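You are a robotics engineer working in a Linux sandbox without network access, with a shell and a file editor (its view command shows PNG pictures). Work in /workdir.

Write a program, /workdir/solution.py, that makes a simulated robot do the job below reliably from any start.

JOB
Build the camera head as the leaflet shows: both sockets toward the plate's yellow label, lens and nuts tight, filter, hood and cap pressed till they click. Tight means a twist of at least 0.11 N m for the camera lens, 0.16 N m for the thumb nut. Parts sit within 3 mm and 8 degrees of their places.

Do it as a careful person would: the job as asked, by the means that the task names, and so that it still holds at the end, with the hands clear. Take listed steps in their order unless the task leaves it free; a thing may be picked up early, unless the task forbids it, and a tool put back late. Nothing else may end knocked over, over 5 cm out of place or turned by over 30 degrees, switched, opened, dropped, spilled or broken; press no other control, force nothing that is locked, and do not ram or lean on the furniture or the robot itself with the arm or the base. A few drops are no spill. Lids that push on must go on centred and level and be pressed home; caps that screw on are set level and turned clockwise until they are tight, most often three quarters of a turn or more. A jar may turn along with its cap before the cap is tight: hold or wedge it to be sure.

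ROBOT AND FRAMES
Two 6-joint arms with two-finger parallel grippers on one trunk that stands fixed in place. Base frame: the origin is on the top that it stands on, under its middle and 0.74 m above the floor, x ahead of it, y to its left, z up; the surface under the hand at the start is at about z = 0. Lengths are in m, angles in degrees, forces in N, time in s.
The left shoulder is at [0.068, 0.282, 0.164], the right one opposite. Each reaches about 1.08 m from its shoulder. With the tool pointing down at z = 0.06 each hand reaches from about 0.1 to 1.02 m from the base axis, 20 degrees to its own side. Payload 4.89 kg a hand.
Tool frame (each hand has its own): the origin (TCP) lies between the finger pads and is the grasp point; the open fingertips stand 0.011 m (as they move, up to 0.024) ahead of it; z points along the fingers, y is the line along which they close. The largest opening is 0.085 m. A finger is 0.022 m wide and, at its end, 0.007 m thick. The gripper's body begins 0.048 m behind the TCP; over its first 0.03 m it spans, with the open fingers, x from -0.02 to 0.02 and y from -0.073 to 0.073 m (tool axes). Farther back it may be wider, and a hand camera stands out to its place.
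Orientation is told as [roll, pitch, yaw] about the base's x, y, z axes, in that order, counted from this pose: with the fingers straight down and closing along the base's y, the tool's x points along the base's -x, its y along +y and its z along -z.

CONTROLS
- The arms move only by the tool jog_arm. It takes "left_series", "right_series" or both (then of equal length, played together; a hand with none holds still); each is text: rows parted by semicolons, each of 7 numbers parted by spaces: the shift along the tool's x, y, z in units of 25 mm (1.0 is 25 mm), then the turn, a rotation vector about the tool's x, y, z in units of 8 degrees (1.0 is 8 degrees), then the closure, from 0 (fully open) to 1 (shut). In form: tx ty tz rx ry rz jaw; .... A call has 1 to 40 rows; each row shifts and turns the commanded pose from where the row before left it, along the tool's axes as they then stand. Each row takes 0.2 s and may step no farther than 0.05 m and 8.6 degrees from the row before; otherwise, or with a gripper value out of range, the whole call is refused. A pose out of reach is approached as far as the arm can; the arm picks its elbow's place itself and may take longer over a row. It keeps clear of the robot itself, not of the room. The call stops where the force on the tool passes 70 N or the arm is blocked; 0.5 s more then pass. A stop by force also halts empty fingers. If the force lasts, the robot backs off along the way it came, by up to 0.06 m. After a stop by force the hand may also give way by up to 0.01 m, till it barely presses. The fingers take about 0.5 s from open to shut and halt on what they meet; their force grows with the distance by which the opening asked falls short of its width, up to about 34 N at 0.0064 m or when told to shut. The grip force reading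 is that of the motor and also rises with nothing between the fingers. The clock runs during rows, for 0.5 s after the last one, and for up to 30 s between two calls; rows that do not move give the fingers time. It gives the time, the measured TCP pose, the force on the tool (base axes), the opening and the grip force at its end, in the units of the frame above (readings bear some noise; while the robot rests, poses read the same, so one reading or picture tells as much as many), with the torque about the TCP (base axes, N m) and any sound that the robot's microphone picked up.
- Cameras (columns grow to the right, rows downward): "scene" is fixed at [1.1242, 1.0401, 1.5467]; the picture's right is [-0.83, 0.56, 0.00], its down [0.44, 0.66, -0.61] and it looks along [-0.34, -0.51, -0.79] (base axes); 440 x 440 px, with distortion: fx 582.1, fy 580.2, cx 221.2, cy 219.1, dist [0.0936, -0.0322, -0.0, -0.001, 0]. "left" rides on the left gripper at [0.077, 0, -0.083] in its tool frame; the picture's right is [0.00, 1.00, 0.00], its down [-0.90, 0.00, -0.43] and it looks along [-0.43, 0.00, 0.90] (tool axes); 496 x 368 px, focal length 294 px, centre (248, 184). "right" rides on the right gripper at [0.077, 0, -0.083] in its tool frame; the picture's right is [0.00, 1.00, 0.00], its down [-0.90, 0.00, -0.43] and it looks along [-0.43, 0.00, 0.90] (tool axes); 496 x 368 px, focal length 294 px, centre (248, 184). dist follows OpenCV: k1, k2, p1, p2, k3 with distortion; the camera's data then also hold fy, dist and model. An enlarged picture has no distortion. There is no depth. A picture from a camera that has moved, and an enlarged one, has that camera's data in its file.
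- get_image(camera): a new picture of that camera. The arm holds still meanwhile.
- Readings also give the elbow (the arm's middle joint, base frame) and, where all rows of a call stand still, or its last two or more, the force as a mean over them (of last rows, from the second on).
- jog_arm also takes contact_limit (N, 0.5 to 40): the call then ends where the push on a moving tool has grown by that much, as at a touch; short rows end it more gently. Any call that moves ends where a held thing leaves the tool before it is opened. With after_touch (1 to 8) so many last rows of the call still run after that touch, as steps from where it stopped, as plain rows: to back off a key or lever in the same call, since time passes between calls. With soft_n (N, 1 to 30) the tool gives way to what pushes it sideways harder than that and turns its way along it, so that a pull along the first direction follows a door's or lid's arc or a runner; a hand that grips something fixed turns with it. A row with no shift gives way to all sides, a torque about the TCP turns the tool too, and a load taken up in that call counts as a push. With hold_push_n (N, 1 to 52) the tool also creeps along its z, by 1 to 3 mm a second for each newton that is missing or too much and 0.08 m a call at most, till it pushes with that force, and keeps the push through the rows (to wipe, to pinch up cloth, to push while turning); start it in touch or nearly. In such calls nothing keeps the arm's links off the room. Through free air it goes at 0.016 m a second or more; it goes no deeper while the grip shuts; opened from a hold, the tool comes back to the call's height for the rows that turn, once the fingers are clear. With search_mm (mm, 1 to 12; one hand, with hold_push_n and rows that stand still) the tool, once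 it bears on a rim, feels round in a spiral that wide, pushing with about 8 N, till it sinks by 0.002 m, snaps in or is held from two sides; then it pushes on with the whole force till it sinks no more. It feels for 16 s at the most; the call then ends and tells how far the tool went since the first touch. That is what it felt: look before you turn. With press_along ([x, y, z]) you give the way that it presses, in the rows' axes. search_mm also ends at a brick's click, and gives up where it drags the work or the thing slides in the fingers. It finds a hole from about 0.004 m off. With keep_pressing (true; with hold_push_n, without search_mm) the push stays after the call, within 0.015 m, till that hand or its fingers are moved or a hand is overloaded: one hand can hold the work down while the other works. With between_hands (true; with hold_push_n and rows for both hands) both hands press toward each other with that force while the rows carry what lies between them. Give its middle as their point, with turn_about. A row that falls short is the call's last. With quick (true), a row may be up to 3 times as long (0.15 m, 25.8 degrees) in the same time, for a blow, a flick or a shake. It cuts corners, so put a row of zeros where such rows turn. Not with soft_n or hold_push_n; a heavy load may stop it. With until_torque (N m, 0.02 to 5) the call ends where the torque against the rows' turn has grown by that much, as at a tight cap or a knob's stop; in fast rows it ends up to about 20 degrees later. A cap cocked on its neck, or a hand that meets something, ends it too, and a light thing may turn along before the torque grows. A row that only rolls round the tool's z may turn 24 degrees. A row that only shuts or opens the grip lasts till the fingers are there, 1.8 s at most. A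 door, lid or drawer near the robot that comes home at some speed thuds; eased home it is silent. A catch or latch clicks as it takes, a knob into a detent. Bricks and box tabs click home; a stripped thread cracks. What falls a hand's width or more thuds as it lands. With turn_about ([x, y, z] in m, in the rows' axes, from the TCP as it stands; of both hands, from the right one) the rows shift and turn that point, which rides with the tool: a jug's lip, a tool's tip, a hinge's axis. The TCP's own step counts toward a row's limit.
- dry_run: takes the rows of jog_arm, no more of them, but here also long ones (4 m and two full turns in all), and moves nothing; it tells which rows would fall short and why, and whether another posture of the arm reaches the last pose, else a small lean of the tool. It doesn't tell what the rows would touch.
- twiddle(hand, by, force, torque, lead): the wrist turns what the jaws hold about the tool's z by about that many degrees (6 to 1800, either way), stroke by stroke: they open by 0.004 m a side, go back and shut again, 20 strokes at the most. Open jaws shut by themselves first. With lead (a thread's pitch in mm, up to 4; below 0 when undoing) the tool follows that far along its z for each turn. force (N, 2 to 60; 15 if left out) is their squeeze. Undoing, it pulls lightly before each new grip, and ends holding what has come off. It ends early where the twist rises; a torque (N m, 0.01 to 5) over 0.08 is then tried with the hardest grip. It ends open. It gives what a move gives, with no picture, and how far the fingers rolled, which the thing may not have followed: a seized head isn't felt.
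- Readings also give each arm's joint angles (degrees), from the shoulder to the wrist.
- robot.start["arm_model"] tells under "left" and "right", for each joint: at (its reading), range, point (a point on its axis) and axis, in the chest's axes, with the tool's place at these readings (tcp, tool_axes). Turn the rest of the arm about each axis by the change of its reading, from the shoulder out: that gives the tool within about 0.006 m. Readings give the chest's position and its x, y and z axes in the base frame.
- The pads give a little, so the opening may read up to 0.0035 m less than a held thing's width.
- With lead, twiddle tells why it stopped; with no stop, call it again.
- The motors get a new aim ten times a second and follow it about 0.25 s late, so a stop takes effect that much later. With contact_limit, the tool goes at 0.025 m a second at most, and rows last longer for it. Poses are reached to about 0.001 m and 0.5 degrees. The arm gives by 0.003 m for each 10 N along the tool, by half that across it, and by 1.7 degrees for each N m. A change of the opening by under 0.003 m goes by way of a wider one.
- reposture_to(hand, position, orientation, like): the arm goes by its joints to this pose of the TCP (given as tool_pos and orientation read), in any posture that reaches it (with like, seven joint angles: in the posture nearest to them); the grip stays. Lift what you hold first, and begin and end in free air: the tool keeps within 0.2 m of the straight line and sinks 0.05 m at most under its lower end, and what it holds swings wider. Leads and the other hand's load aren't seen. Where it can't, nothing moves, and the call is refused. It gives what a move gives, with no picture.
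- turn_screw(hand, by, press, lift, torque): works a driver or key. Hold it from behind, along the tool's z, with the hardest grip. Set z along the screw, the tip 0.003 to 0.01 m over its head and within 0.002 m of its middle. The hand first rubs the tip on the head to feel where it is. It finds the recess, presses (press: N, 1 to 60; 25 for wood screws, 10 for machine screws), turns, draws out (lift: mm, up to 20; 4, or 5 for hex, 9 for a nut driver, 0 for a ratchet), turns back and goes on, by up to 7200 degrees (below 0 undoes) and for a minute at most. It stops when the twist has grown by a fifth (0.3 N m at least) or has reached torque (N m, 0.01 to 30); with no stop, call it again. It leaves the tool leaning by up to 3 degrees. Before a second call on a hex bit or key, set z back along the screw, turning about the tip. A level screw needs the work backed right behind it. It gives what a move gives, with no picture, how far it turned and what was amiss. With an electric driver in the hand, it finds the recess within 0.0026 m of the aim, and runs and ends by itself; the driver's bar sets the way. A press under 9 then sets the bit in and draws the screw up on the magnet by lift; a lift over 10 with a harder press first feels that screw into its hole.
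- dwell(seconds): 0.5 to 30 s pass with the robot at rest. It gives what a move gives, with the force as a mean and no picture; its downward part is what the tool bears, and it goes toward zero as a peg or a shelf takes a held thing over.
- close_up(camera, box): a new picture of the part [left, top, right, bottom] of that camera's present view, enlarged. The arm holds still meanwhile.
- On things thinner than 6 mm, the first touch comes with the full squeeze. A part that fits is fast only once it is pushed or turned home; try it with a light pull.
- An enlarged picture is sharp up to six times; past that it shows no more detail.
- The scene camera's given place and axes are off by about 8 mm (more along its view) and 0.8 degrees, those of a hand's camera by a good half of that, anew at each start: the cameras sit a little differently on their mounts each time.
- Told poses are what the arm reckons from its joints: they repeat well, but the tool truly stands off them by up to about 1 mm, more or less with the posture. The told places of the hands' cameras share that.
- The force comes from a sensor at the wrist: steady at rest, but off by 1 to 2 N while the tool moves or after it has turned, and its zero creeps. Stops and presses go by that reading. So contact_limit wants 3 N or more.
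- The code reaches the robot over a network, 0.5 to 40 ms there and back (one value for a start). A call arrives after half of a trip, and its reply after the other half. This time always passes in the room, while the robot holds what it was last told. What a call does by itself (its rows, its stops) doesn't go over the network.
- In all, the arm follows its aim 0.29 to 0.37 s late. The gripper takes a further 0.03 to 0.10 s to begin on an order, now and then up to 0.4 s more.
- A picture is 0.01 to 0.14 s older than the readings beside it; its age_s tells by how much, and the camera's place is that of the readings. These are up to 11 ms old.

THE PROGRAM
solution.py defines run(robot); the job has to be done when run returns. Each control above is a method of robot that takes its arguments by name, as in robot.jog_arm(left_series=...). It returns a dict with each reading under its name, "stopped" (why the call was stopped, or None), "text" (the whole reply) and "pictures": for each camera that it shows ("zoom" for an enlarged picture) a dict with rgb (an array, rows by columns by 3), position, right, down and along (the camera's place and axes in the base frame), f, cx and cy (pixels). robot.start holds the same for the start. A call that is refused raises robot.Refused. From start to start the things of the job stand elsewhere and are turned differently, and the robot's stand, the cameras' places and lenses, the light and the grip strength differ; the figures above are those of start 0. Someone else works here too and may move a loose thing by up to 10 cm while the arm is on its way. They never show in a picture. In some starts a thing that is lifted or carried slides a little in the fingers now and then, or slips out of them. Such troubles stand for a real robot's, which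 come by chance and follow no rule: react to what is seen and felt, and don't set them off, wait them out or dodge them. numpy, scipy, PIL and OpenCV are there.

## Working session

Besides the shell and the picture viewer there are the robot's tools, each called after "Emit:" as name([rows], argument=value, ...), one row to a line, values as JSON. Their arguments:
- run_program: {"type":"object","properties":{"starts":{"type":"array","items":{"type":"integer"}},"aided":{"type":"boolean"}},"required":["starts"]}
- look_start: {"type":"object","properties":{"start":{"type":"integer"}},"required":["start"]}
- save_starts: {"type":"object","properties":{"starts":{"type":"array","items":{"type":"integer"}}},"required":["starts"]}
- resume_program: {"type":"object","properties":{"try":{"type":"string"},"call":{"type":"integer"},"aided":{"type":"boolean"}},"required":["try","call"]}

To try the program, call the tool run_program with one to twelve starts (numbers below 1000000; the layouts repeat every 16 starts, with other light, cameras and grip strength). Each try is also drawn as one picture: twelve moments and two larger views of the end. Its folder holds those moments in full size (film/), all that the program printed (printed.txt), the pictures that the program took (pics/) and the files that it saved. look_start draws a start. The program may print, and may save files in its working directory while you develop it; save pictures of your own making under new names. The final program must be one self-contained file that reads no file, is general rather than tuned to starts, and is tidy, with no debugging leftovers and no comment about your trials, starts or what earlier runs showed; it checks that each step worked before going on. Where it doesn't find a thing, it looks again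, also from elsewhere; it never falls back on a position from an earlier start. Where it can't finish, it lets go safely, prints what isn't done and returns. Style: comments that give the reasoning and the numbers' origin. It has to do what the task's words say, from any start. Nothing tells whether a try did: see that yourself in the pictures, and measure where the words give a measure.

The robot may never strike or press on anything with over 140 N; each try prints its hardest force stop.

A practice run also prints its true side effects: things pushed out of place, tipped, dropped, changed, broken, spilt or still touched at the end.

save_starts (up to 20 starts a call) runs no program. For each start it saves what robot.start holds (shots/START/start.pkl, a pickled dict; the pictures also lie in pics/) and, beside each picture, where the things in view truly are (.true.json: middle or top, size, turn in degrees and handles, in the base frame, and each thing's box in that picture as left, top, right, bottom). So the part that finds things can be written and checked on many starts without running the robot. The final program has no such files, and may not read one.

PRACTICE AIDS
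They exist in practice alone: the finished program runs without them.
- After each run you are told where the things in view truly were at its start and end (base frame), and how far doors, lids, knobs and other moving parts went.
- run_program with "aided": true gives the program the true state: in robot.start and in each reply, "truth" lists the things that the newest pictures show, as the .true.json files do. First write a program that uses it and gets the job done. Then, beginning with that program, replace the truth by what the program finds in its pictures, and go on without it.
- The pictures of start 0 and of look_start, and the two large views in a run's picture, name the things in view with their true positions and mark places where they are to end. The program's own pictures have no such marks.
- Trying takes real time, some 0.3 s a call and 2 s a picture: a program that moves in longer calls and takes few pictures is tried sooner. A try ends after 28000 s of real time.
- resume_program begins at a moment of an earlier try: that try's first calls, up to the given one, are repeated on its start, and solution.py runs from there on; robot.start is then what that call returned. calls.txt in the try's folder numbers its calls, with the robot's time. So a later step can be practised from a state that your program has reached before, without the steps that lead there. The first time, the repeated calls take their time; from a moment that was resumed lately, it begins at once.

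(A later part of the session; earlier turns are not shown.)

```bash
cd /workdir && ls && wc -l src/*.py dev/*.py && cat dev/build.sh && cat dev/dbg.py
```

```text
dev
pics
runs
shots
solution.py
src
src_v1
start0
    64 src/a2_solids.py
   321 src/a_vision.py
   172 src/b2_locate.py
   157 src/b_parts.py
   169 src/c_hand.py
    49 src/d_cal.py
   133 src/e_grip.py
   622 src/f_job.py
    25 dev/dbg.py
    35 dev/det1.py
    29 dev/det2.py
    17 dev/det3.py
    38 dev/det4.py
    22 dev/drops.py
    32 dev/geo1.py
    29 dev/geo2.py
    19 dev/geo3.py
    34 dev/geo4.py
    25 dev/geo5.py
    18 dev/geo6.py
    18 dev/geo7.py
    46 dev/geo8.py
    35 dev/ih1.py
    14 dev/layouts.py
    55 dev/lib0.py
    12 dev/mont.py
    28 dev/off.py
     7 dev/pic.py
    14 dev/shots.py
     9 dev/t1.py
     5 dev/t2.py
    11 dev/t3.py
    41 dev/t4.py
   100 dev/vis0.py
    22 dev/x1.py
    83 dev/x2.py
    35 dev/x3.py
    52 dev/x4.py
    56 dev/x5.py
    17 dev/x6.py
    13 dev/x7.py
    34 dev/x8.py
    45 dev/x9.py
    57 dev/xlib.py
  2819 total
#!/bin/bash
cd /workdir; cat src/a_vision.py src/a2_solids.py src/b_parts.py src/b2_locate.py src/c_hand.py src/d_cal.py src/e_grip.py src/f_job.py dev/dbg.py "$@" > solution.py; python3 -c "exec(open('/workdir/solution.py').read())"; date


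def _f(a):
    if isinstance(a, Pose):
        return f"<{(a.p/MM).round(1).tolist()} r{Rotation.from_matrix(a.R).as_rotvec(degrees=True).round(1).tolist()}>"
    if isinstance(a, np.ndarray): return str(a.round(2).tolist())
    if isinstance(a, (float, np.floating)): return f"{a:.2f}"
    if isinstance(a, (list, tuple)): return "(" + " ".join(_f(b) for b in a) + ")"
    return str(a)
_state = {"n": 0, "t": 0}
def _w(*a):
    with open("log.txt", "a") as f: print(*a, file=f)
def log(*a): _w(f"[{_state['n']} {_state['t']}]", *[_f(b) for b in a])
_call = Hand.call
def call(self, control, **arguments):
    r = _call(self, control, **arguments)
    _state["n"] += 1; _state["t"] = r.get("t", _state["t"])
    if "truth" in r: _state["truth"] = r["truth"]
    extra = [l for l in r["text"].split("\n") if l.startswith(("heard", "stopped", "fingers", "row", "note", "fell"))]
    if control not in ("get_image", "close_up"):
        opt = {k: v for k, v in arguments.items() if not k.endswith("series")}
        p = self.pose
        _w(f"    ({_state['n']} {r['t']}) {self.side[0]} {control[:3]}{opt if opt else ''} p={_f((p.p/MM).round(1))} o={_f(self.read('orientation'))} F={_f(self.read('ft_force'))} w={self.opening:.1f}", " | ".join(e[:110] for e in extra), r["text"].replace("\n"," ")[:0] if control!="twiddle" else "T="+_f(self.read("torque")))
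    return r
Hand.call = call
```

```bash
cd /workdir && cat src/a_vision.py src/a2_solids.py
```

```text
from dataclasses import dataclass
from functools import cache

import cv2
import numpy as np
from scipy.ndimage import gaussian_filter1d
from scipy.optimize import least_squares
from scipy.spatial.transform import Rotation

MM = 1e-3
UP = np.array([0.0, 0.0, 1.0])


# ---------------------------------------------------------------- poses

def turn(vector):
    return Rotation.from_rotvec(vector).as_matrix()


def spin(degrees):
    return turn(UP * np.radians(degrees))


def wrap(degrees, period=360.0):
    return (degrees + period / 2) % period - period / 2


def heading(degrees):
    return np.array([np.cos(np.radians(degrees)), np.sin(np.radians(degrees)), 0.0])


class Pose:
    """A rigid frame: origin p (m) and axes as the columns of R."""

    def __init__(self, p=(0, 0, 0), R=np.eye(3)):
        self.p, self.R = np.array(p, float), np.array(R, float)

    def __matmul__(self, other):
        return Pose(self(other.p), self.R @ other.R)

    def __call__(self, points):
        return np.asarray(points, float) @ self.R.T + self.p

    def inv(self):
        return Pose(-self.p @ self.R, self.R.T)

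    def shifted(self, by):
        return Pose(self.p + by, self.R)

    def nudged(self, x):
        """Shifted by x[:3] and turned about its own origin by x[3:6], both in the outer axes."""
        return Pose(self.p + x[:3], turn(x[3:6]) @ self.R)

    @property
    def yaw(self):
        return np.degrees(np.arctan2(self.R[1, 0], self.R[0, 0]))

    @property
    def tilt(self):
        return np.degrees(np.arccos(min(1.0, self.R[2, 2])))


def upright(p, yaw=0.0):
    return Pose(p, spin(yaw))


# ---------------------------------------------------------------- pictures

# Colour differences that an edge shows from its inner to its outer side.
BRIGHT = np.array([1, 1, 1]) / 3
DARK = -BRIGHT
YELLOW = np.array([0.5, 0.5, -1.0])
RED = np.array([1.0, -0.5, -0.5])
BLUE = np.array([-0.3, -0.7, 1.0])
OFF_MAT = np.array([1.0, -1.3, 0.3])      # blind to grey, so shadows and glints count little
ANY = np.zeros(3)
MAT_COLOUR = np.array([88.0, 138.0, 110.0])   # the mat under neutral light; pictures are balanced to it


def ramp(value, low, high):
    return np.clip((value - low) / (high - low), 0, 1)


def mat_balance(rgb):
    """Gains that give the green mat its usual colour, or None where little of it shows."""
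    pixels = rgb[::3, ::3].reshape(-1, 3).astype(float)
    r, g, b = pixels.T
    green = (g > 1.2 * r) & (g > b) & (g > 40)
    return MAT_COLOUR / np.median(pixels[green], axis=0) if green.mean() > 0.15 else None


class View:
    """One picture with its camera. `mount` is the camera's true pose in its told frame."""

    def __init__(self, picture, gains, mount=Pose()):
        self.image = (picture["rgb"] * gains).astype(np.float32)
        u, _, vt = np.linalg.svd(np.column_stack([picture[k] for k in ("right", "down", "along")]))
        self.told = Pose(picture["position"], u @ vt)
        self.camera = self.told @ mount
        self.f = picture["f"]
        self.centre = np.array([picture["cx"], picture["cy"]]) - 0.5   # told from the picture's corner
        self.hidden = np.zeros(self.image.shape[:2], bool)      # pixels that belong to known things
        self._classes = None

    def pixels(self, points, camera=None):
        camera = camera or self.camera
        d = (points - camera.p) @ camera.R
        return self.centre + self.f * d[..., :2] / np.maximum(d[..., 2:], 1e-3)

    def inside(self, uv, margin=3):
        height, width = self.image.shape[:2]
        within = (uv > margin).all(-1) & (uv < [width - 1 - margin, height - 1 - margin]).all(-1)
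        u, v = (uv * within[..., None]).astype(int).T
        return within & ~self.hidden[v, u].T

    def classes(self, name):
        """How well each pixel fits a colour class, 0 to 1; a leading '-' asks for the opposite."""
        if self._classes is None:
            r, g, b = cv2.split(cv2.GaussianBlur(self.image, (0, 0), 0.6))
            light = (r + g + b) / 3
            green = (g - r) / (g + r + 20)        # 0.2 on the mat, 0 on grey things
            blue = ramp((b - g) / (b + g + 20), 0.06, 0.15)
            warm = ramp(-green, 0.08, 0.2)
            yellow = ramp((np.minimum(r, g) - b) / (light + 20), 0.2, 0.4) * (1 - warm)
            mat = ramp(green, 0.07, 0.14) * (1 - blue)
            grey = (1 - mat) * (1 - warm) * (1 - blue) * (1 - yellow)
            black = ramp(-light, -115, -90) * (1 - warm) * (1 - ramp(green, 0.1, 0.18))
            self._classes = {
                "mat": mat, "blue": blue, "red": warm, "grey": grey, "metal": (1 - mat) * (1 - blue),
                "yellow": yellow * ramp(light, 90, 120),
                "brass": ramp((g - b) / (g + b + 20), 0.17, 0.27) * ramp(green, -0.25, -0.18),
                "dark": ramp(-light, -105, -80),
                "black": black,
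                "soot": np.maximum(black, ramp(-light, -60, -45)),      # black sides mirror the mat a little
                "pale": grey * ramp(light, 45, 75),
                "white": (1 - mat) * (1 - warm) * (1 - blue) * ramp(light, 125, 160),
            }
        return 1 - self._classes[name[1:]] if name[0] == "-" else self._classes[name]

    def sample(self, name, points):
        """The class's value at points of the room; 0 where they lie outside the picture."""
        uv = self.pixels(points).astype(np.float32).reshape(-1, points.shape[-2], 2)
        values = cv2.remap(self.classes(name), uv[..., 0], uv[..., 1], cv2.INTER_LINEAR)
        return values.reshape(points.shape[:-1])


def search(view, zones, centre, half, cell):
    """Places near `centre` where an upright part shows its rings of colour: [(score, point)], best first.

    Each zone (z, inner radius, outer radius, class; mm) is read in the level plane at its own
    height, which undoes the perspective. The score is the geometric mean over the zones.
    """
    rim = int(max(zone[2] for zone in zones) * MM / cell) + 1
    nx, ny = (np.broadcast_to(half, 2) / cell).astype(int) + rim
    gx, gy = np.meshgrid(np.arange(-nx, nx + 1) * cell, np.arange(-ny, ny + 1) * cell, indexing="ij")
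    radius = np.hypot(*np.mgrid[-rim:rim + 1, -rim:rim + 1]) * cell / MM
    score = 1.0
    for z, inner, outer, name in zones:
        plane = np.dstack([gx, gy, np.full_like(gx, z * MM)]) + centre
        ring = ((radius >= inner) & (radius <= outer)).astype(np.float32)
        mean = cv2.filter2D(view.sample(name, plane), -1, ring / ring.sum(), borderType=cv2.BORDER_CONSTANT)
        score = score * np.maximum(mean, 0)
    score = score[rim:-rim, rim:-rim] ** (1 / len(zones))
    gx, gy = gx[rim:-rim, rim:-rim], gy[rim:-rim, rim:-rim]
    found = []
    while len(found) < 20 and score.max() > 0.3:
        i = np.unravel_index(score.argmax(), score.shape)
        found.append((float(score[i]), centre + [gx[i], gy[i], 0]))
        score[np.hypot(gx - gx[i], gy - gy[i]) < rim * cell] = 0
    return found


def search_yaw(view, marks, place, period=360):
    """The turn of an upright part at which its marks (x, y, z, radius, class; mm) show best."""
    yaws = np.arange(-period / 2, period / 2, 1.0)
    turns = np.array([spin(a) for a in yaws])
    pattern = np.array([[0, 0, 0]] + [r * heading(a) for r in (0.5, 1) for a in range(0, 360, 45)])
    score = 0
    for x, y, z, radius, name in marks:
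        points = ([x, y, z] + radius * pattern) * MM
        score = score + view.sample(name, np.einsum("aij,nj->ani", turns, points) + place).mean(1)
    return yaws[gaussian_filter1d(score, 1.5, mode="wrap").argmax()]


# ---------------------------------------------------------------- fitting outlines
# An outline is an array of edge points: place (3), tangent (3; the inner side lies to its left),
# the normal of the face that must look at the camera (3), and the colour difference (3).
NEAR, FAR = 1, -1


def edge_points(places, tangents, faces, colour):
    n = len(places)
    return np.hstack([places * MM] + [np.broadcast_to(a, (n, 3)) for a in (tangents, faces, colour)])


def circle(radius, z, colour, half=0, at=(0, 0), n=48):
    """A level circle (mm); `half` keeps only the side NEAR to the camera or FAR from it."""
    out = np.array([heading(a) for a in (np.arange(n) + 0.5) * 360 / n])
    return edge_points(radius * out + [at[0], at[1], z], np.cross(UP, out), half * out if half else UP, colour)


def line(a, b, colour, n, face=UP):
    a, b = np.array(a, float), np.array(b, float)
    return edge_points(a + (b - a) * np.linspace(0.12, 0.88, n)[:, None], (b - a) / np.linalg.norm(b - a),
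                       face, colour)


def rectangle(x0, x1, y0, y1, z, colour, pitch=3.5):
    corners = np.array([[x0, y0, z], [x1, y0, z], [x1, y1, z], [x0, y1, z], [x0, y0, z]], float)
    return np.vstack([line(a, b, colour, max(2, int(np.linalg.norm(b - a) / pitch)))
                      for a, b in zip(corners, corners[1:])])


def flanks(radius, z0, z1, colour, eye, at=(0, 0), n=16):
    """The two contour lines of an upright cylinder (mm) as seen from `eye` (m, in the part's frame)."""
    dx, dy = eye[:2] / MM - at
    if np.hypot(dx, dy) < 2 * radius:
        return np.zeros((0, 12))
    toward, apart = np.degrees(np.arctan2(dy, dx)), np.degrees(np.arccos(radius / np.hypot(dx, dy)))
    lines = []
    for sign, ends in ((1, (z0, z1)), (-1, (z1, z0))):
        foot = radius * heading(toward + sign * apart) + [at[0], at[1], 0]
        lines.append(line(foot + UP * ends[0], foot + UP * ends[1], colour, n, heading(toward)))
    return np.vstack(lines)


def find_edges(view, camera, pose, outline, reach):
    """Looks across each outline point, `reach` pixels either way, for the edge that belongs to it."""
    places = pose(outline[:, :3])
    uv = view.pixels(places, camera)
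    along = view.pixels(places + 0.1 * MM * outline[:, 3:6] @ pose.R.T, camera) - uv
    along /= np.linalg.norm(along, axis=1, keepdims=True) + 1e-12
    inward = np.column_stack([along[:, 1], -along[:, 0]])
    steps = np.arange(-reach - 2, reach + 2.01, 0.5)
    profile = 0
    for k in (-1, 0, 1):
        at = (uv[:, None] + steps[:, None] * inward[:, None] + k * along[:, None]).astype(np.float32)
        profile = profile + cv2.remap(view.image, at[..., 0], at[..., 1], cv2.INTER_LINEAR,
                                      borderMode=cv2.BORDER_REPLICATE) / 3
    slope = 2 * gaussian_filter1d(profile, 1.4, axis=1, order=1)
    colour = outline[:, 9:]
    rise = np.where(colour.any(1)[:, None], (slope * colour[:, None]).sum(2), np.linalg.norm(slope, axis=2) / 2)
    peak = np.zeros(rise.shape, bool)
    peak[:, 4:-4] = (rise[:, 4:-4] >= rise[:, 5:-3]) & (rise[:, 4:-4] > rise[:, 3:-5])
    best = np.clip((rise * peak * np.exp(-0.5 * (steps / (0.8 * reach)) ** 2)).argmax(1), 1, len(steps) - 2)
    rows = np.arange(len(best))
    a, b, c = rise[rows, best - 1], rise[rows, best], rise[rows, best + 1]
    offset = steps[best] + 0.5 * np.clip(0.5 * (a - c) / (a - 2 * b + c - 1e-9), -1, 1)
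    expected = view.inside(uv) & (((camera.p - places) * (outline[:, 6:9] @ pose.R.T)).sum(1) > 0)
    # 2.5 grey levels a pixel stands clear of the grain once three profiles are averaged.
    return uv + offset[:, None] * inward, inward, expected, expected & peak[rows, best] & (b > 2.5)


def edge_hits(view, pose, outline):
    """For each outline point that should show: whether an edge lies within 0.6 mm or a pixel of it."""
    close = max(1.0, 0.6 * MM * view.f / np.linalg.norm(pose.p - view.camera.p))
    uv, _, shown, ok = find_edges(view, view.camera, pose, outline, 2 * close)
    return (ok & (np.linalg.norm(uv - view.pixels(pose(outline[:, :3])), axis=1) < close))[shown]


def fit_edges(views, outline, unpack, spread, reaches):
    """Robust Gauss-Newton fit of an outline to the edges in some views.

    unpack(x, view) gives the part's pose and the camera's for the unknowns x; `spread` is how far
    each of them may be from zero. The search narrows through `reaches` (mm at the part).
    Returns x and the share of the expected points that lie on an edge.
    """
    spread = np.asarray(spread, float)
    x = np.zeros(len(spread))
    for reach in reaches:
        seen, expected = [], 0
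        for view in views:
            pose, camera = unpack(x, view)
            points = outline(pose.inv()(camera.p))
            scale = view.f * MM / np.linalg.norm(pose(points[:, :3].mean(0)) - camera.p)
            pixels = max(2.0, reach * scale)
            uv, inward, shown, ok = find_edges(view, camera, pose, points, pixels)
            seen.append((view, points[ok, :3], uv[ok], inward[ok], max(0.4, pixels / 5), max(0.9, 0.25 * scale)))
            expected += shown.sum()

        def misses(y):
            out = []
            for view, places, uv, inward, _, _ in seen:
                pose, camera = unpack(y, view)
                out.append(((view.pixels(pose(places), camera) - uv) * inward).sum(1))
            return np.concatenate(out)

        soft, close = (np.concatenate([np.full(len(s[1]), s[k]) for s in seen]) for k in (4, 5))
        for _ in range(4):
            r = misses(x)
            J = np.column_stack([(misses(x + 1e-6 * e) - r) / 1e-6 for e in np.eye(len(x))])
            # Neighbouring points share their errors, so each counts as good to twice `soft` only.
            w = 1 / (1 + (r / soft) ** 2) / (2 * soft) ** 2
            x = x - np.linalg.solve(J.T * w @ J + np.diag(spread ** -2), J.T * w @ r + x / spread ** 2)
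    return x, (np.abs(misses(x)) < close).sum() / max(expected, 20)


def fit_pose(views, outline, guess, spread, reaches=(2.0, 1.0, 0.5, 0.4)):
    """The pose near `guess` that fits best; `spread` in mm and degrees along the base's axes."""
    spread = np.concatenate([np.multiply(spread[:3], MM), np.radians(spread[3:])])
    x, share = fit_edges(views, outline, lambda x, view: (guess.nudged(x), view.camera), spread, reaches)
    return guess.nudged(x), share


def scan(view, outline, poses, blur):
    """How well an outline lies on edges, 0 to 1, at each of many like poses; `blur` (mm) suits their spacing."""
    middle = poses[len(poses) // 2]
    points = outline(middle.inv()(view.camera.p))
    points = points[((view.camera.p - middle(points[:, :3])) * (points[:, 6:9] @ middle.R.T)).sum(1) > 0]
    R, p = np.array([pose.R for pose in poses]), np.array([pose.p for pose in poses])
    places = points[:, :3] @ R.transpose(0, 2, 1) + p[:, None]
    uv = view.pixels(places)
    along = view.pixels(places + 0.1 * MM * points[:, 3:6] @ R.transpose(0, 2, 1)) - uv
    sigma = max(0.8, blur * MM * view.f / np.linalg.norm(middle.p - view.camera.p))
    inward = 1.5 * sigma * along[..., ::-1] * [1, -1] / (np.linalg.norm(along, axis=2, keepdims=True) + 1e-12)
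    image = cv2.GaussianBlur(view.image, (0, 0), sigma)
    inner, outer = (cv2.remap(image, at.astype(np.float32), None, cv2.INTER_LINEAR, borderMode=cv2.BORDER_REPLICATE)
                    for at in (uv + inward, uv - inward))
    step, colour = inner - outer, points[:, 9:]
    rise = np.where(colour.any(1), np.maximum((step * colour).sum(2), 0), np.linalg.norm(step, axis=2) / 2)
    return (rise / (rise + 25) * view.inside(uv)).mean(1)


# ---------------------------------------------------------------- solids
# Coarse bodies (mm) with a colour class each. They serve for parts that lie in any pose, and as obstacles.

def grid(*axes):
    return np.stack(np.meshgrid(*axes, indexing="ij"), -1).reshape(-1, len(axes))


def span(low, high, step):
    return np.arange(low, high + step / 2, step)


def fill(low, high, step):
    """Evenly spaced values that include both ends."""
    return np.linspace(low, high, int((high - low) / step) + 2)


@dataclass(eq=False)
class Barrel:
    z0: float
    z1: float
    radius: float
    bore: float
    colour: str
    at: tuple = (0, 0)

    def depth(self, p):
        r = np.linalg.norm(p[..., :2] - self.at, axis=-1)
        return np.min([self.radius - r, r - (self.bore or -99), p[..., 2] - self.z0, self.z1 - p[..., 2]], axis=0)

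    def points(self, step):
        return np.vstack([[[r * np.cos(a) + self.at[0], r * np.sin(a) + self.at[1], z]
                           for a, z in grid(fill(0, 2 * np.pi, step / max(r, step)), fill(self.z0, self.z1, step))]
                          for r in fill(self.bore, self.radius, step)])

    def edges(self, eye):
        return np.vstack([circle(r, z, ANY, at=self.at, n=int(3 * r)) for r in (self.radius, self.bore) if r
                          for z in (self.z0, self.z1)]
                         + [flanks(self.radius, self.z0, self.z1, ANY, eye, self.at, int(self.z1 - self.z0) // 2)])


@dataclass(eq=False)
class Block:
    z0: float
    z1: float
    half: tuple
    colour: str
    at: tuple = (0, 0)

    @property
    def radius(self):
        return np.hypot(*self.half)

    def depth(self, p):
        return np.min([(self.half - np.abs(p[..., :2] - self.at)).min(-1), p[..., 2] - self.z0, self.z1 - p[..., 2]], axis=0)

    def points(self, step):
        return grid(*[fill(m - h, m + h, step) for m, h in zip(self.at, self.half)], fill(self.z0, self.z1, step))

    def edges(self, eye):
        xs, ys = ((m - h, m + h) for m, h in zip(self.at, self.half))
        return np.vstack([rectangle(*xs, *ys, z, ANY, 2) for z in (self.z0, self.z1)]
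                         + [line((x, y, self.z0), (x, y, self.z1), ANY, int(self.z1 - self.z0) // 2) for x in xs for y in ys])
```

```bash
cd /workdir && cat src/b_parts.py src/b2_locate.py
```

```text
# ---------------------------------------------------------------- the parts
# Sizes are in mm, measured in the hand cameras' pictures and by touch. A part's frame has its
# origin in the middle of its foot and x toward its socket; the plate's x points at the label.

STUDS = [63 * MM * heading(a) for a in (60, 180, 300)]
CUPS = [63 * MM * heading(a) for a in (120, 240)]
LUGS = [stud[:2] / MM for stud in STUDS]
WALL = 42.05 * MM         # where flat 22 mm pads centre on the wall (radii 33 and 53) of the two rings

LABEL = rectangle(53.1, 71.15, -27, 27, 14.1, YELLOW)
RIM = circle(79.9, 13, OFF_MAT, n=72)
NEST = np.vstack([rectangle(*box, 22, BRIGHT) for box in (
    (-27.5, -23.8, -22.5, 22.5), (-22.5, 22.5, 23.8, 27.5), (-22.5, 22.5, -27.5, -23.8),
    (23.8, 27.5, 8.9, 22.5), (23.8, 27.5, -22.5, -8.9))])


def lugs(radius, z, colour):
    return [circle(radius, z, colour, at=at, n=20) for at in LUGS]


@dataclass(eq=False)
class Part:
    name: str
    height: float
    radius: float         # of its footprint
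    zones: list           # see search()
    edges: list
    solids: list          # the first is the one that the fingers take when the part lies askew
    wall: tuple = None    # radius, from, to and colour of a cylinder whose contour is fitted too
    marks: list = None    # see search_yaw(); only where its turn matters
    period: float = 360   # of its symmetry, in degrees
    stand: float = 0      # the height that it waits on
    width: float = 0      # between the fingers
    tips: float = 0       # the fingertips' height over its foot when it is held
    entry: float = 0      # its foot's height where it first can meet its seat
    seat: float = 0       # its foot's height in the finished head
    torque: float = 0     # N m, if it is screwed on
    rim: float = None     # the opening at which the fingertips bear on its top, if it clicks on
    reversible: bool = False      # both ends are alike

    def outline(self, eye):
        return np.vstack(self.edges + ([flanks(*self.wall, eye)] if self.wall else []))

    @property
    def middle(self):
        return self.height / 2 * MM * UP

    @property
    def size(self):
        return np.hypot(2 * self.radius, self.height)

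    @property
    def by_wall(self):
        """Too wide for the fingers, and so held by its wall."""
        return 2 * self.radius > 85


PLATE = Part(
    "plate", 14, 80, [(14, 68, 78, "-mat"), (14, 30, 50, "pale"), (14, 70, 78, "pale"), (0, 84, 92, "mat")],
    [LABEL, RIM],
    [Barrel(14, 131, 3, 0, "grey", at) for at in LUGS] + [Barrel(14, 32, 12, 8, "soot", cup[:2] / MM) for cup in CUPS]
    + [Block(14, 22, half, "white", at) for s in (-25.6, 25.6) for half, at in (((2, 23), (s, 0)), ((23, 2), (0, s)))]
    + [Block(14, 14, (9, 27), "yellow", (62, 0)), Barrel(0, 14, 80, 79, "grey")],
    marks=[(62, y, 14, 6, "yellow") for y in (-21, -10, 0, 10, 21)])
CAMERA = Part(
    "camera", 48, 31, [(42, 19, 22, "blue"), (48, 14, 17, "-mat"), (48, 0, 12, "-blue"), (42, 32, 36, "-blue")],
    [rectangle(-21.4, 21.4, -21.4, 21.4, 41.8, BLUE), circle(17.45, 47.6, -BLUE), circle(13.7, 48, ANY)],
    [Block(0, 41.8, (21.6, 21.6), "blue"), Barrel(42, 48, 17.5, 13.7, "metal"), Block(7, 17, (7, 5), "metal", (29, 0))],
    # The socket's side shows no mat, and shows metal unless the blue housing hides it.
    marks=([(x, y, 42, 2.5, "blue") for x in (-18, 18) for y in (-18, 18)]
           + [(30, 0, 16, 3, "-mat"), (30, 0, 16, 3, "metal"), (30, 0, 16, 3, "metal")]),
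    width=44, tips=22, entry=22, seat=14)
LENS = Part(
    "lens", 45, 18,
    [(45, 13.5, 17, "black"), (45, 0, 12, "-mat"), (45, 0, 12, "-red"), (45, 0, 12, "-black"), (42, 20, 24, "-black")],
    [circle(15.45, 44.2, DARK, FAR), circle(12.5, 45.2, BLUE), circle(17.6, 27.3, DARK, NEAR),
     circle(16.85, 22.5, BRIGHT, NEAR)],
    [Barrel(4, 40, 17.3, 0, "soot"), Barrel(22.5, 27.3, 17.4, 0, "pale"), Barrel(40, 44.5, 15.5, 12.5, "soot"),
     Barrel(40, 45, 12.5, 0, "blue"), Barrel(0, 4, 12.5, 0, "pale")],
    width=36, tips=28, entry=62, seat=58, torque=0.11)
FILTER = Part(
    "filter", 16, 19.5, [(11, 17, 19, "red"), (16, 14, 16, "dark"), (16, 0, 12, "-mat"), (11, 21.5, 25, "-red")],
    [circle(19.4, 0, RED, NEAR), circle(16.6, 15, DARK, FAR), circle(16.85, 11.1, -RED, NEAR),
     circle(13.7, 15.6, RED, NEAR)],
    [Barrel(0, 11, 19.4, 16.5, "red"), Barrel(11, 16, 16.6, 13.7, "soot"), Barrel(9, 11, 16.5, 0, "-mat")],
    width=39, tips=2.5, entry=103, seat=98, rim=24)
LASER = Part(
    "laser", 46, 7.5, [(46, 0, 2.5, "red"), (46, 4.5, 7, "dark"), (46, 4.5, 9, "-red")],
    [circle(3.1, 46.1, RED, n=32), circle(7, 0.2, YELLOW, NEAR, n=32), circle(6.9, 45.6, DARK, FAR, n=32),
     circle(7.15, 34, -YELLOW, NEAR, n=32)],
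    [Barrel(0, 34, 7, 0, "brass"), Barrel(34, 46, 7.2, 0, "soot")], wall=(7, 2, 32, YELLOW),
    width=15, tips=30, entry=32, seat=14)
TUBE = Part(
    "spacer", 83, 8, [(83, 0, 7.5, "black"), (83, 9.5, 13, "-black"), (0, 10, 16, "-black")],
    [circle(7.9, 82.7, ANY, FAR, n=32), circle(7.55, 82.8, BRIGHT, NEAR, n=32), circle(4.42, 83, DARK, n=32),
     circle(8, 0.1, ANY, NEAR, n=32)],
    [Barrel(0, 83, 8, 4.4, "soot")], wall=(8, 2, 60, ANY),
    stand=8, width=16, tips=62, entry=131, seat=14, reversible=True)
RING = Part(
    "ring light", 18, 73, [(18, 37, 49, "white"), (18, 50.5, 53, "dark"), (18, 0, 25, "-white"), (18, 33, 35, "dark")],
    [circle(49.9, 18.3, BRIGHT, n=60), circle(35.7, 18.3, DARK), *lugs(4.6, 18.2, DARK), *lugs(9.5, 18, ANY),
     line((56, -11.75, 17.4), (73.3, -11.75, 17.4), ANY, 6), line((73.3, -11.75, 17.4), (73.3, 11.75, 17.4), ANY, 8),
     line((73.3, 11.75, 17.4), (56, 11.75, 17.4), ANY, 6)],
    [Barrel(0, 17, 53, 33, "soot"), Barrel(17, 18.3, 49.9, 35.7, "-dark"), Block(0, 17.4, (10.5, 11.75), "soot", (62.8, 0))]
    + [Barrel(0, 18, 9.5, 4.6, "soot", at) for at in LUGS],
    marks=[(*at, 18, 7, "black") for at in LUGS] + [(65, y, 17, 5, "black") for y in (-6, 6)],
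    width=21, tips=11, entry=131, seat=97)
DIFFUSER = Part(
    "diffuser", 9, 73,
    [(9, 34, 52, "white"), (9, 0, 29, "mat"), (9, 55, 60, "-white"), (9, 49, 52, "white"), (9, 34, 36, "white"),
     (9, 55, 60, "-black")],
    [circle(52.9, 8.5, BRIGHT, n=60), circle(32.75, 8.3, DARK), *lugs(3.55, 8.4, DARK), *lugs(9.45, 9, BRIGHT)],
    [Barrel(0, 8.5, 53, 33, "pale")] + [Barrel(0, 9, 9.5, 3.55, "pale", at) for at in LUGS],
    marks=[(*at, 9, 8, "white") for at in LUGS], period=120,
    width=21, tips=1.5, entry=131, seat=115)
NUT = Part(
    "nut", 14, 12.5, [(14, 4, 10, "-mat"), (14, 8, 11, "-mat"), (14, 15, 20, "mat")],
    [circle(11.55, 14, ANY), circle(3.75, 14, ANY, n=24)],
    [Barrel(4, 14, 12, 3.6, "odd"), Barrel(0, 4, 7.5, 3.6, "odd")],
    width=25, tips=2.5, entry=131, seat=124, torque=0.16)
HOOD = Part(
    "hood", 32, 21.5,
    [(32, 18, 21, "black"), (32, 0, 15, "dark"), (32, 0, 15, "-blue"), (32, 23, 27, "-black"), (32, 18, 21, "grey")],
    [circle(21.5, 31, DARK, FAR), circle(21.5, 0.2, ANY, NEAR), circle(17.5, 32, DARK), circle(21.5, 31, BRIGHT, NEAR)],
    [Barrel(0, 32, 21.5, 17.5, "soot")],
    width=43, tips=18, entry=114, seat=109.5, rim=32, reversible=True)
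CAP = Part(
    "cap", 12, 25.5, [(12, 0, 23, "red"), (12, 0, 23, "-dark"), (12, 20, 24, "red"), (12, 27, 31, "-red")],
    [circle(25.45, 11, RED, FAR, n=60), circle(25.45, 0.1, RED, NEAR, n=60), circle(25.4, 11, BRIGHT, NEAR, n=60)],
    [Barrel(0, 11.3, 25.4, 22, "red"), Barrel(9, 11.4, 25.3, 0, "red")],
    width=51, tips=2, entry=142, seat=133.5, rim=24)

# The leaflet's steps: each part with its place on the plate.
MIDDLE = np.zeros(3)
STEPS = ([(CAMERA, MIDDLE), (LENS, MIDDLE), (FILTER, MIDDLE)] + [(LASER, cup) for cup in CUPS]
         + [(TUBE, stud) for stud in STUDS] + [(RING, MIDDLE), (DIFFUSER, MIDDLE)]
         + [(NUT, stud) for stud in STUDS] + [(HOOD, MIDDLE), (CAP, MIDDLE)])


def settle(view, part, guess, half=3.0):
    """Fits an upright part within `half` mm of a guess, at the guess's height: (pose, share of its outline)."""
    poses = [guess.shifted([x * MM, y * MM, 0]) for x, y in grid(*[span(-half, half, 0.75)] * 2)]
    guess = poses[scan(view, part.outline, poses, 0.5).argmax()]
    spread = (2, 2, 0.1, 0.05, 0.05, 5 if part.marks else 0.01)
    return fit_pose([view], part.outline, guess, spread, (3, 1.5, 0.7, 0.5) if part.marks else (1, 0.5, 0.4))


def sight(view, part, near, half, yaw=None):
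    """The best fit of a part that stands near a point: (pose, quality from 0 to 1)."""
    best = None, 0.0
    for score, place in search(view, part.zones, near, half, max(0.5, part.radius / 40) * MM)[:2]:
        turned = yaw if yaw is not None else search_yaw(view, part.marks, place, part.period) if part.marks else 0
        pose, share = settle(view, part, upright(place, turned))
        best = max(best, (pose, np.sqrt(score * share)), key=lambda found: found[1])
    return best


# ---------------------------------------------------------------- parts in any pose

@cache
def cloud(part, step):
    """Points (m) on the part's surface, the number of each one's colour class, and those classes."""
    colours = sorted({solid.colour for solid in part.solids})
    shells = [(points := solid.points(step))[solid.depth(points) < 0.01] for solid in part.solids]
    return (np.vstack(shells) * MM,
            np.repeat([colours.index(solid.colour) for solid in part.solids], [len(s) for s in shells]), colours)


def contours(part, eye):
    """The edges of the part's solids that an eye (m, in the part's frame) can see."""
    edges = np.vstack([solid.edges(eye) for solid in part.solids])
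    toward = eye - edges[:, :3]
    toward /= np.linalg.norm(toward, axis=1, keepdims=True)
    rays = edges[:, None, :3] / MM + toward[:, None] * np.r_[0, np.geomspace(0.7, 60, 20)][:, None]
    edges[:, 6:9] = toward
    return edges[np.max([solid.depth(rays) for solid in part.solids], axis=(0, 2)) < 0.05]


def hide(view, points, radius):
    """Marks the pixels within `radius` (mm) of points on known things."""
    mask, uv = view.hidden.astype(np.uint8), view.pixels(points)
    radii = radius * MM * view.f / np.linalg.norm(points - view.camera.p, axis=1)
    for (u, v), r in zip(uv, radii):
        if max(abs(u), abs(v)) < 2000:
            cv2.circle(mask, (round(u), round(v)), round(r), 1, -1)
    view.hidden = mask > 0


def evidence(view, colour, scale):
    """From -1 to 1 for each pixel: whether it has this colour class. `scale` is in pixels a mm."""
    if colour == "odd":     # polished metal has no colour of its own, but it differs from its surroundings
        image = cv2.GaussianBlur(np.clip(view.image, 0, 255), (0, 0), 0.7)
        usual = cv2.medianBlur(image.astype(np.uint8), min(int(25 * scale), 120) * 2 + 1).astype(np.float32)
        change = (image - usual) / usual.mean(2, keepdims=True)
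        busy = np.abs(image - cv2.GaussianBlur(image, (0, 0), max(1, scale))).mean(2) / usual.mean(2)
        value = np.max([ramp(np.abs(change.mean(2)), 0.2, 0.45), ramp(np.ptp(change, axis=2), 0.15, 0.3),
                        ramp(cv2.GaussianBlur(busy, (0, 0), scale), 0.02, 0.05)], axis=0)
    else:
        value = view.classes(colour)
    return np.where(view.hidden, 0, 2 * value - 1).astype(np.float32)


class Matcher:
    """Compares a part, painted in its colour classes, with a view, at many places of its middle at once."""

    def __init__(self, view, part, centre, cell):
        self.view, self.part = view, part
        self.points, self.labels, colours = cloud(part, cell / 1.5)
        self.points = self.points - part.middle
        scale = view.f * MM / np.linalg.norm(centre - view.camera.p)
        self.shrink, self.half = 1 / (scale * cell), int(0.6 * part.size / cell) + 2
        self.maps = [cv2.resize(evidence(view, colour, scale), None, fx=self.shrink, fy=self.shrink,
                                interpolation=cv2.INTER_AREA) for colour in colours]

    def cells(self, places):
        u, v = ((self.view.pixels(places) + 0.5) * self.shrink).astype(int).T
        return np.ravel_multi_index((v, u), self.maps[0].shape, mode="clip")

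    def match(self, R, centre, cells):
        """The summed evidence under the part at some cells, and the number of cells that it covers."""
        points = self.points @ R.T + centre
        order = np.argsort(points @ (self.view.camera.p - centre))      # the nearest point is painted last
        uv = (self.view.pixels(points[order]) - self.view.pixels(centre)) * self.shrink
        u, v = np.clip(np.round(uv).astype(int) + self.half, 0, 2 * self.half).T
        sprite = np.full((2 * self.half + 1,) * 2, -1)
        sprite[v, u] = self.labels[order]
        total = sum(cv2.filter2D(values, -1, (sprite == k).astype(np.float32), borderType=cv2.BORDER_CONSTANT)
                    for k, values in enumerate(self.maps))
        return total.ravel()[cells], (sprite >= 0).sum()


def attitudes(part):
    """Turns that cover all the ways in which the part can lie, some 12 degrees apart (20 for the camera)."""
    n = 100 if part is CAMERA else 300
    tilts, headings = np.degrees(np.arccos(np.linspace(1, -1, n))), np.arange(n) * 137.5     # a sunflower's spiral
    rolls = np.arange(0, part.period, 24) if part.marks else [0]
    return [turn(heading(a) * np.radians(tilt)) @ spin(roll) for tilt, a in zip(tilts, headings) for roll in rolls
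            if tilt < 45 or not part.by_wall]


def resting(part, R):
    """The nearest attitude in which the part lies flat: on an end, on its round side or on a face."""
    up = R[2]             # in the part's frame
    flat = np.sign(up) * (np.abs(up) == np.abs(up).max()) if part is CAMERA else (
        np.sign(up) * UP if abs(up[2]) > 0.7 else up * [1, 1, 0])
    return Rotation.align_vectors([UP], [R @ flat])[0].as_matrix() @ R


def locate(views, part, centre):
    """The pose of a part whose middle lies within some 35 mm of a point: (pose, quality from 0 to 1).

    Its painted solids are tried in all attitudes against the views' colours; the best few, and
    the turns of them that look much alike, are then fitted to the edges.
    """
    cell = max(1.3, part.size / 32)
    matchers = [Matcher(view, part, centre, cell) for view in views]
    places = centre + grid(*[span(-18, 18, 1)] * 3) * max(2, 0.7 * cell) * MM
    places = places[places[:, 2] > 3 * MM]
    cells = [matcher.cells(places) for matcher in matchers]

    def place(R):
        score = sum(matcher.match(R, centre, at)[0] for matcher, at in zip(matchers, cells))
        lowest = (matchers[0].points @ R[2]).min()
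        best = np.where(places[:, 2] + lowest > -cell * MM, score, -np.inf).argmax()
        return score[best], Pose(places[best], R)

    def best_few(found, n, apart):
        kept = []
        for _, pose in sorted(found, key=lambda f: -f[0]):
            axes = slice(0 if part.marks else 2, 3)
            if len(kept) < n and all(np.abs(pose.R - other.R)[:, axes].max() > apart for other in kept):
                kept.append(pose)
        return kept

    def refine(middle, resting):
        def unpack(x, view=None):
            return middle.nudged(x) @ Pose(-part.middle), view and view.camera

        spread = [0.004, 0.004, 0.0005, 0.003, 0.003, 0.15] if resting else [0.004] * 3 + [0.15] * 3
        x, _ = fit_edges(views, lambda eye: contours(part, eye), unpack, spread, (1.5 * cell + 1, 2, 1.2, 0.7))
        pose, middle = unpack(x)[0], middle.nudged(x)
        colour, area = np.sum([np.hstack(m.match(middle.R, middle.p, m.cells(middle.p[None]))) for m in matchers], axis=0)
        hits = np.concatenate([edge_hits(view, pose, contours(part, pose.inv()(view.camera.p))) for view in views])
        # Evidence is summed, not averaged, so a pose that explains more of the picture wins. A free fit can
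        # bend to chance edges, so it must beat one that rests flat on the mat by a margin.
        score = colour * cell ** 2 / (0.1 * part.size) + 2 * (2 * hits.sum() - 0.8 * len(hits))
        return (score + 0.15 * abs(score) * resting, pose,
                np.sqrt(max(0, 0.5 + 0.5 * colour / area) * hits.sum() / max(len(hits), 40)))

    nudges = [turn(0.1 * step) for step in grid(*[(-1, 0, 1)] * 3)]
    guesses = best_few([place(R) for R in attitudes(part)], 12, 0.35)
    guesses = best_few([place(nudge @ pose.R) for pose in guesses for nudge in nudges], 9, 0.3)
    twins = ([spin(a) for a in (90, 180, 270)] if part is CAMERA else [spin(120), spin(240)] if part.by_wall
             else [turn([0, np.pi, 0])])
    guesses += [pose @ Pose(R=twin) for pose in guesses[:3] for twin in twins]
    results = [refine(guess, False) for guess in guesses]
    for _, pose, _ in sorted(results, key=lambda result: -result[0])[:5]:
        R = resting(part, pose.R)
        middle = pose(part.middle) * [1, 1, 0] - UP * (matchers[0].points @ R[2]).min()
        if np.linalg.norm(middle - pose(part.middle)) < 6 * MM:
            results.append(refine(Pose(middle, R), True))
    results = sorted(results, key=lambda result: -result[0])
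    log("locate", part.name, [(s, p.tilt, q) for s, p, q in results])
    _, pose, quality = results[0]
    if part.reversible and pose.tilt > 90:
        pose = pose @ Pose(2 * part.middle, turn([0, np.pi, 0]))
    return pose, quality


def suspects(view, part, seen):
    """Places on the table where the part's main colour shows unexplained, the likeliest first."""
    _, regions, sizes, _ = cv2.connectedComponentsWithStats((view.classes("mat") > 0.5).astype(np.uint8))
    if len(sizes) < 2:
        return []
    mat = cv2.convexHull(cv2.findNonZero((regions == 1 + sizes[1:, cv2.CC_STAT_AREA].argmax()).astype(np.uint8)))
    mask = cv2.erode(cv2.fillConvexPoly(np.zeros(regions.shape, np.float32), mat, 1), np.ones((5, 5)))
    shown = mask * np.maximum(0, evidence(view, part.solids[0].colour, view.f * MM / view.camera.p[2]))
    xs, ys = span(0.25, 0.8, 2 * MM), view.camera.p[1] + span(-0.45, 0.45, 2 * MM)
    plane = grid(xs, ys, [0.015]).reshape(len(xs), len(ys), 3)
    uv = view.pixels(plane).astype(np.float32)
    density = cv2.GaussianBlur(cv2.remap(shown, uv, None, cv2.INTER_LINEAR), (0, 0), part.size / 8)
    score = density * (density > 0.08) / (1 + (np.linalg.norm((plane - seen)[..., :2], axis=2) / 0.2) ** 2)
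    places = []
    while score.max() > 0 and len(places) < 3:
        places.append(plane[np.unravel_index(score.argmax(), score.shape)])
        score[np.linalg.norm(plane - places[-1], axis=2) < (0.6 * part.size + 20) * MM] = 0
    return places
```

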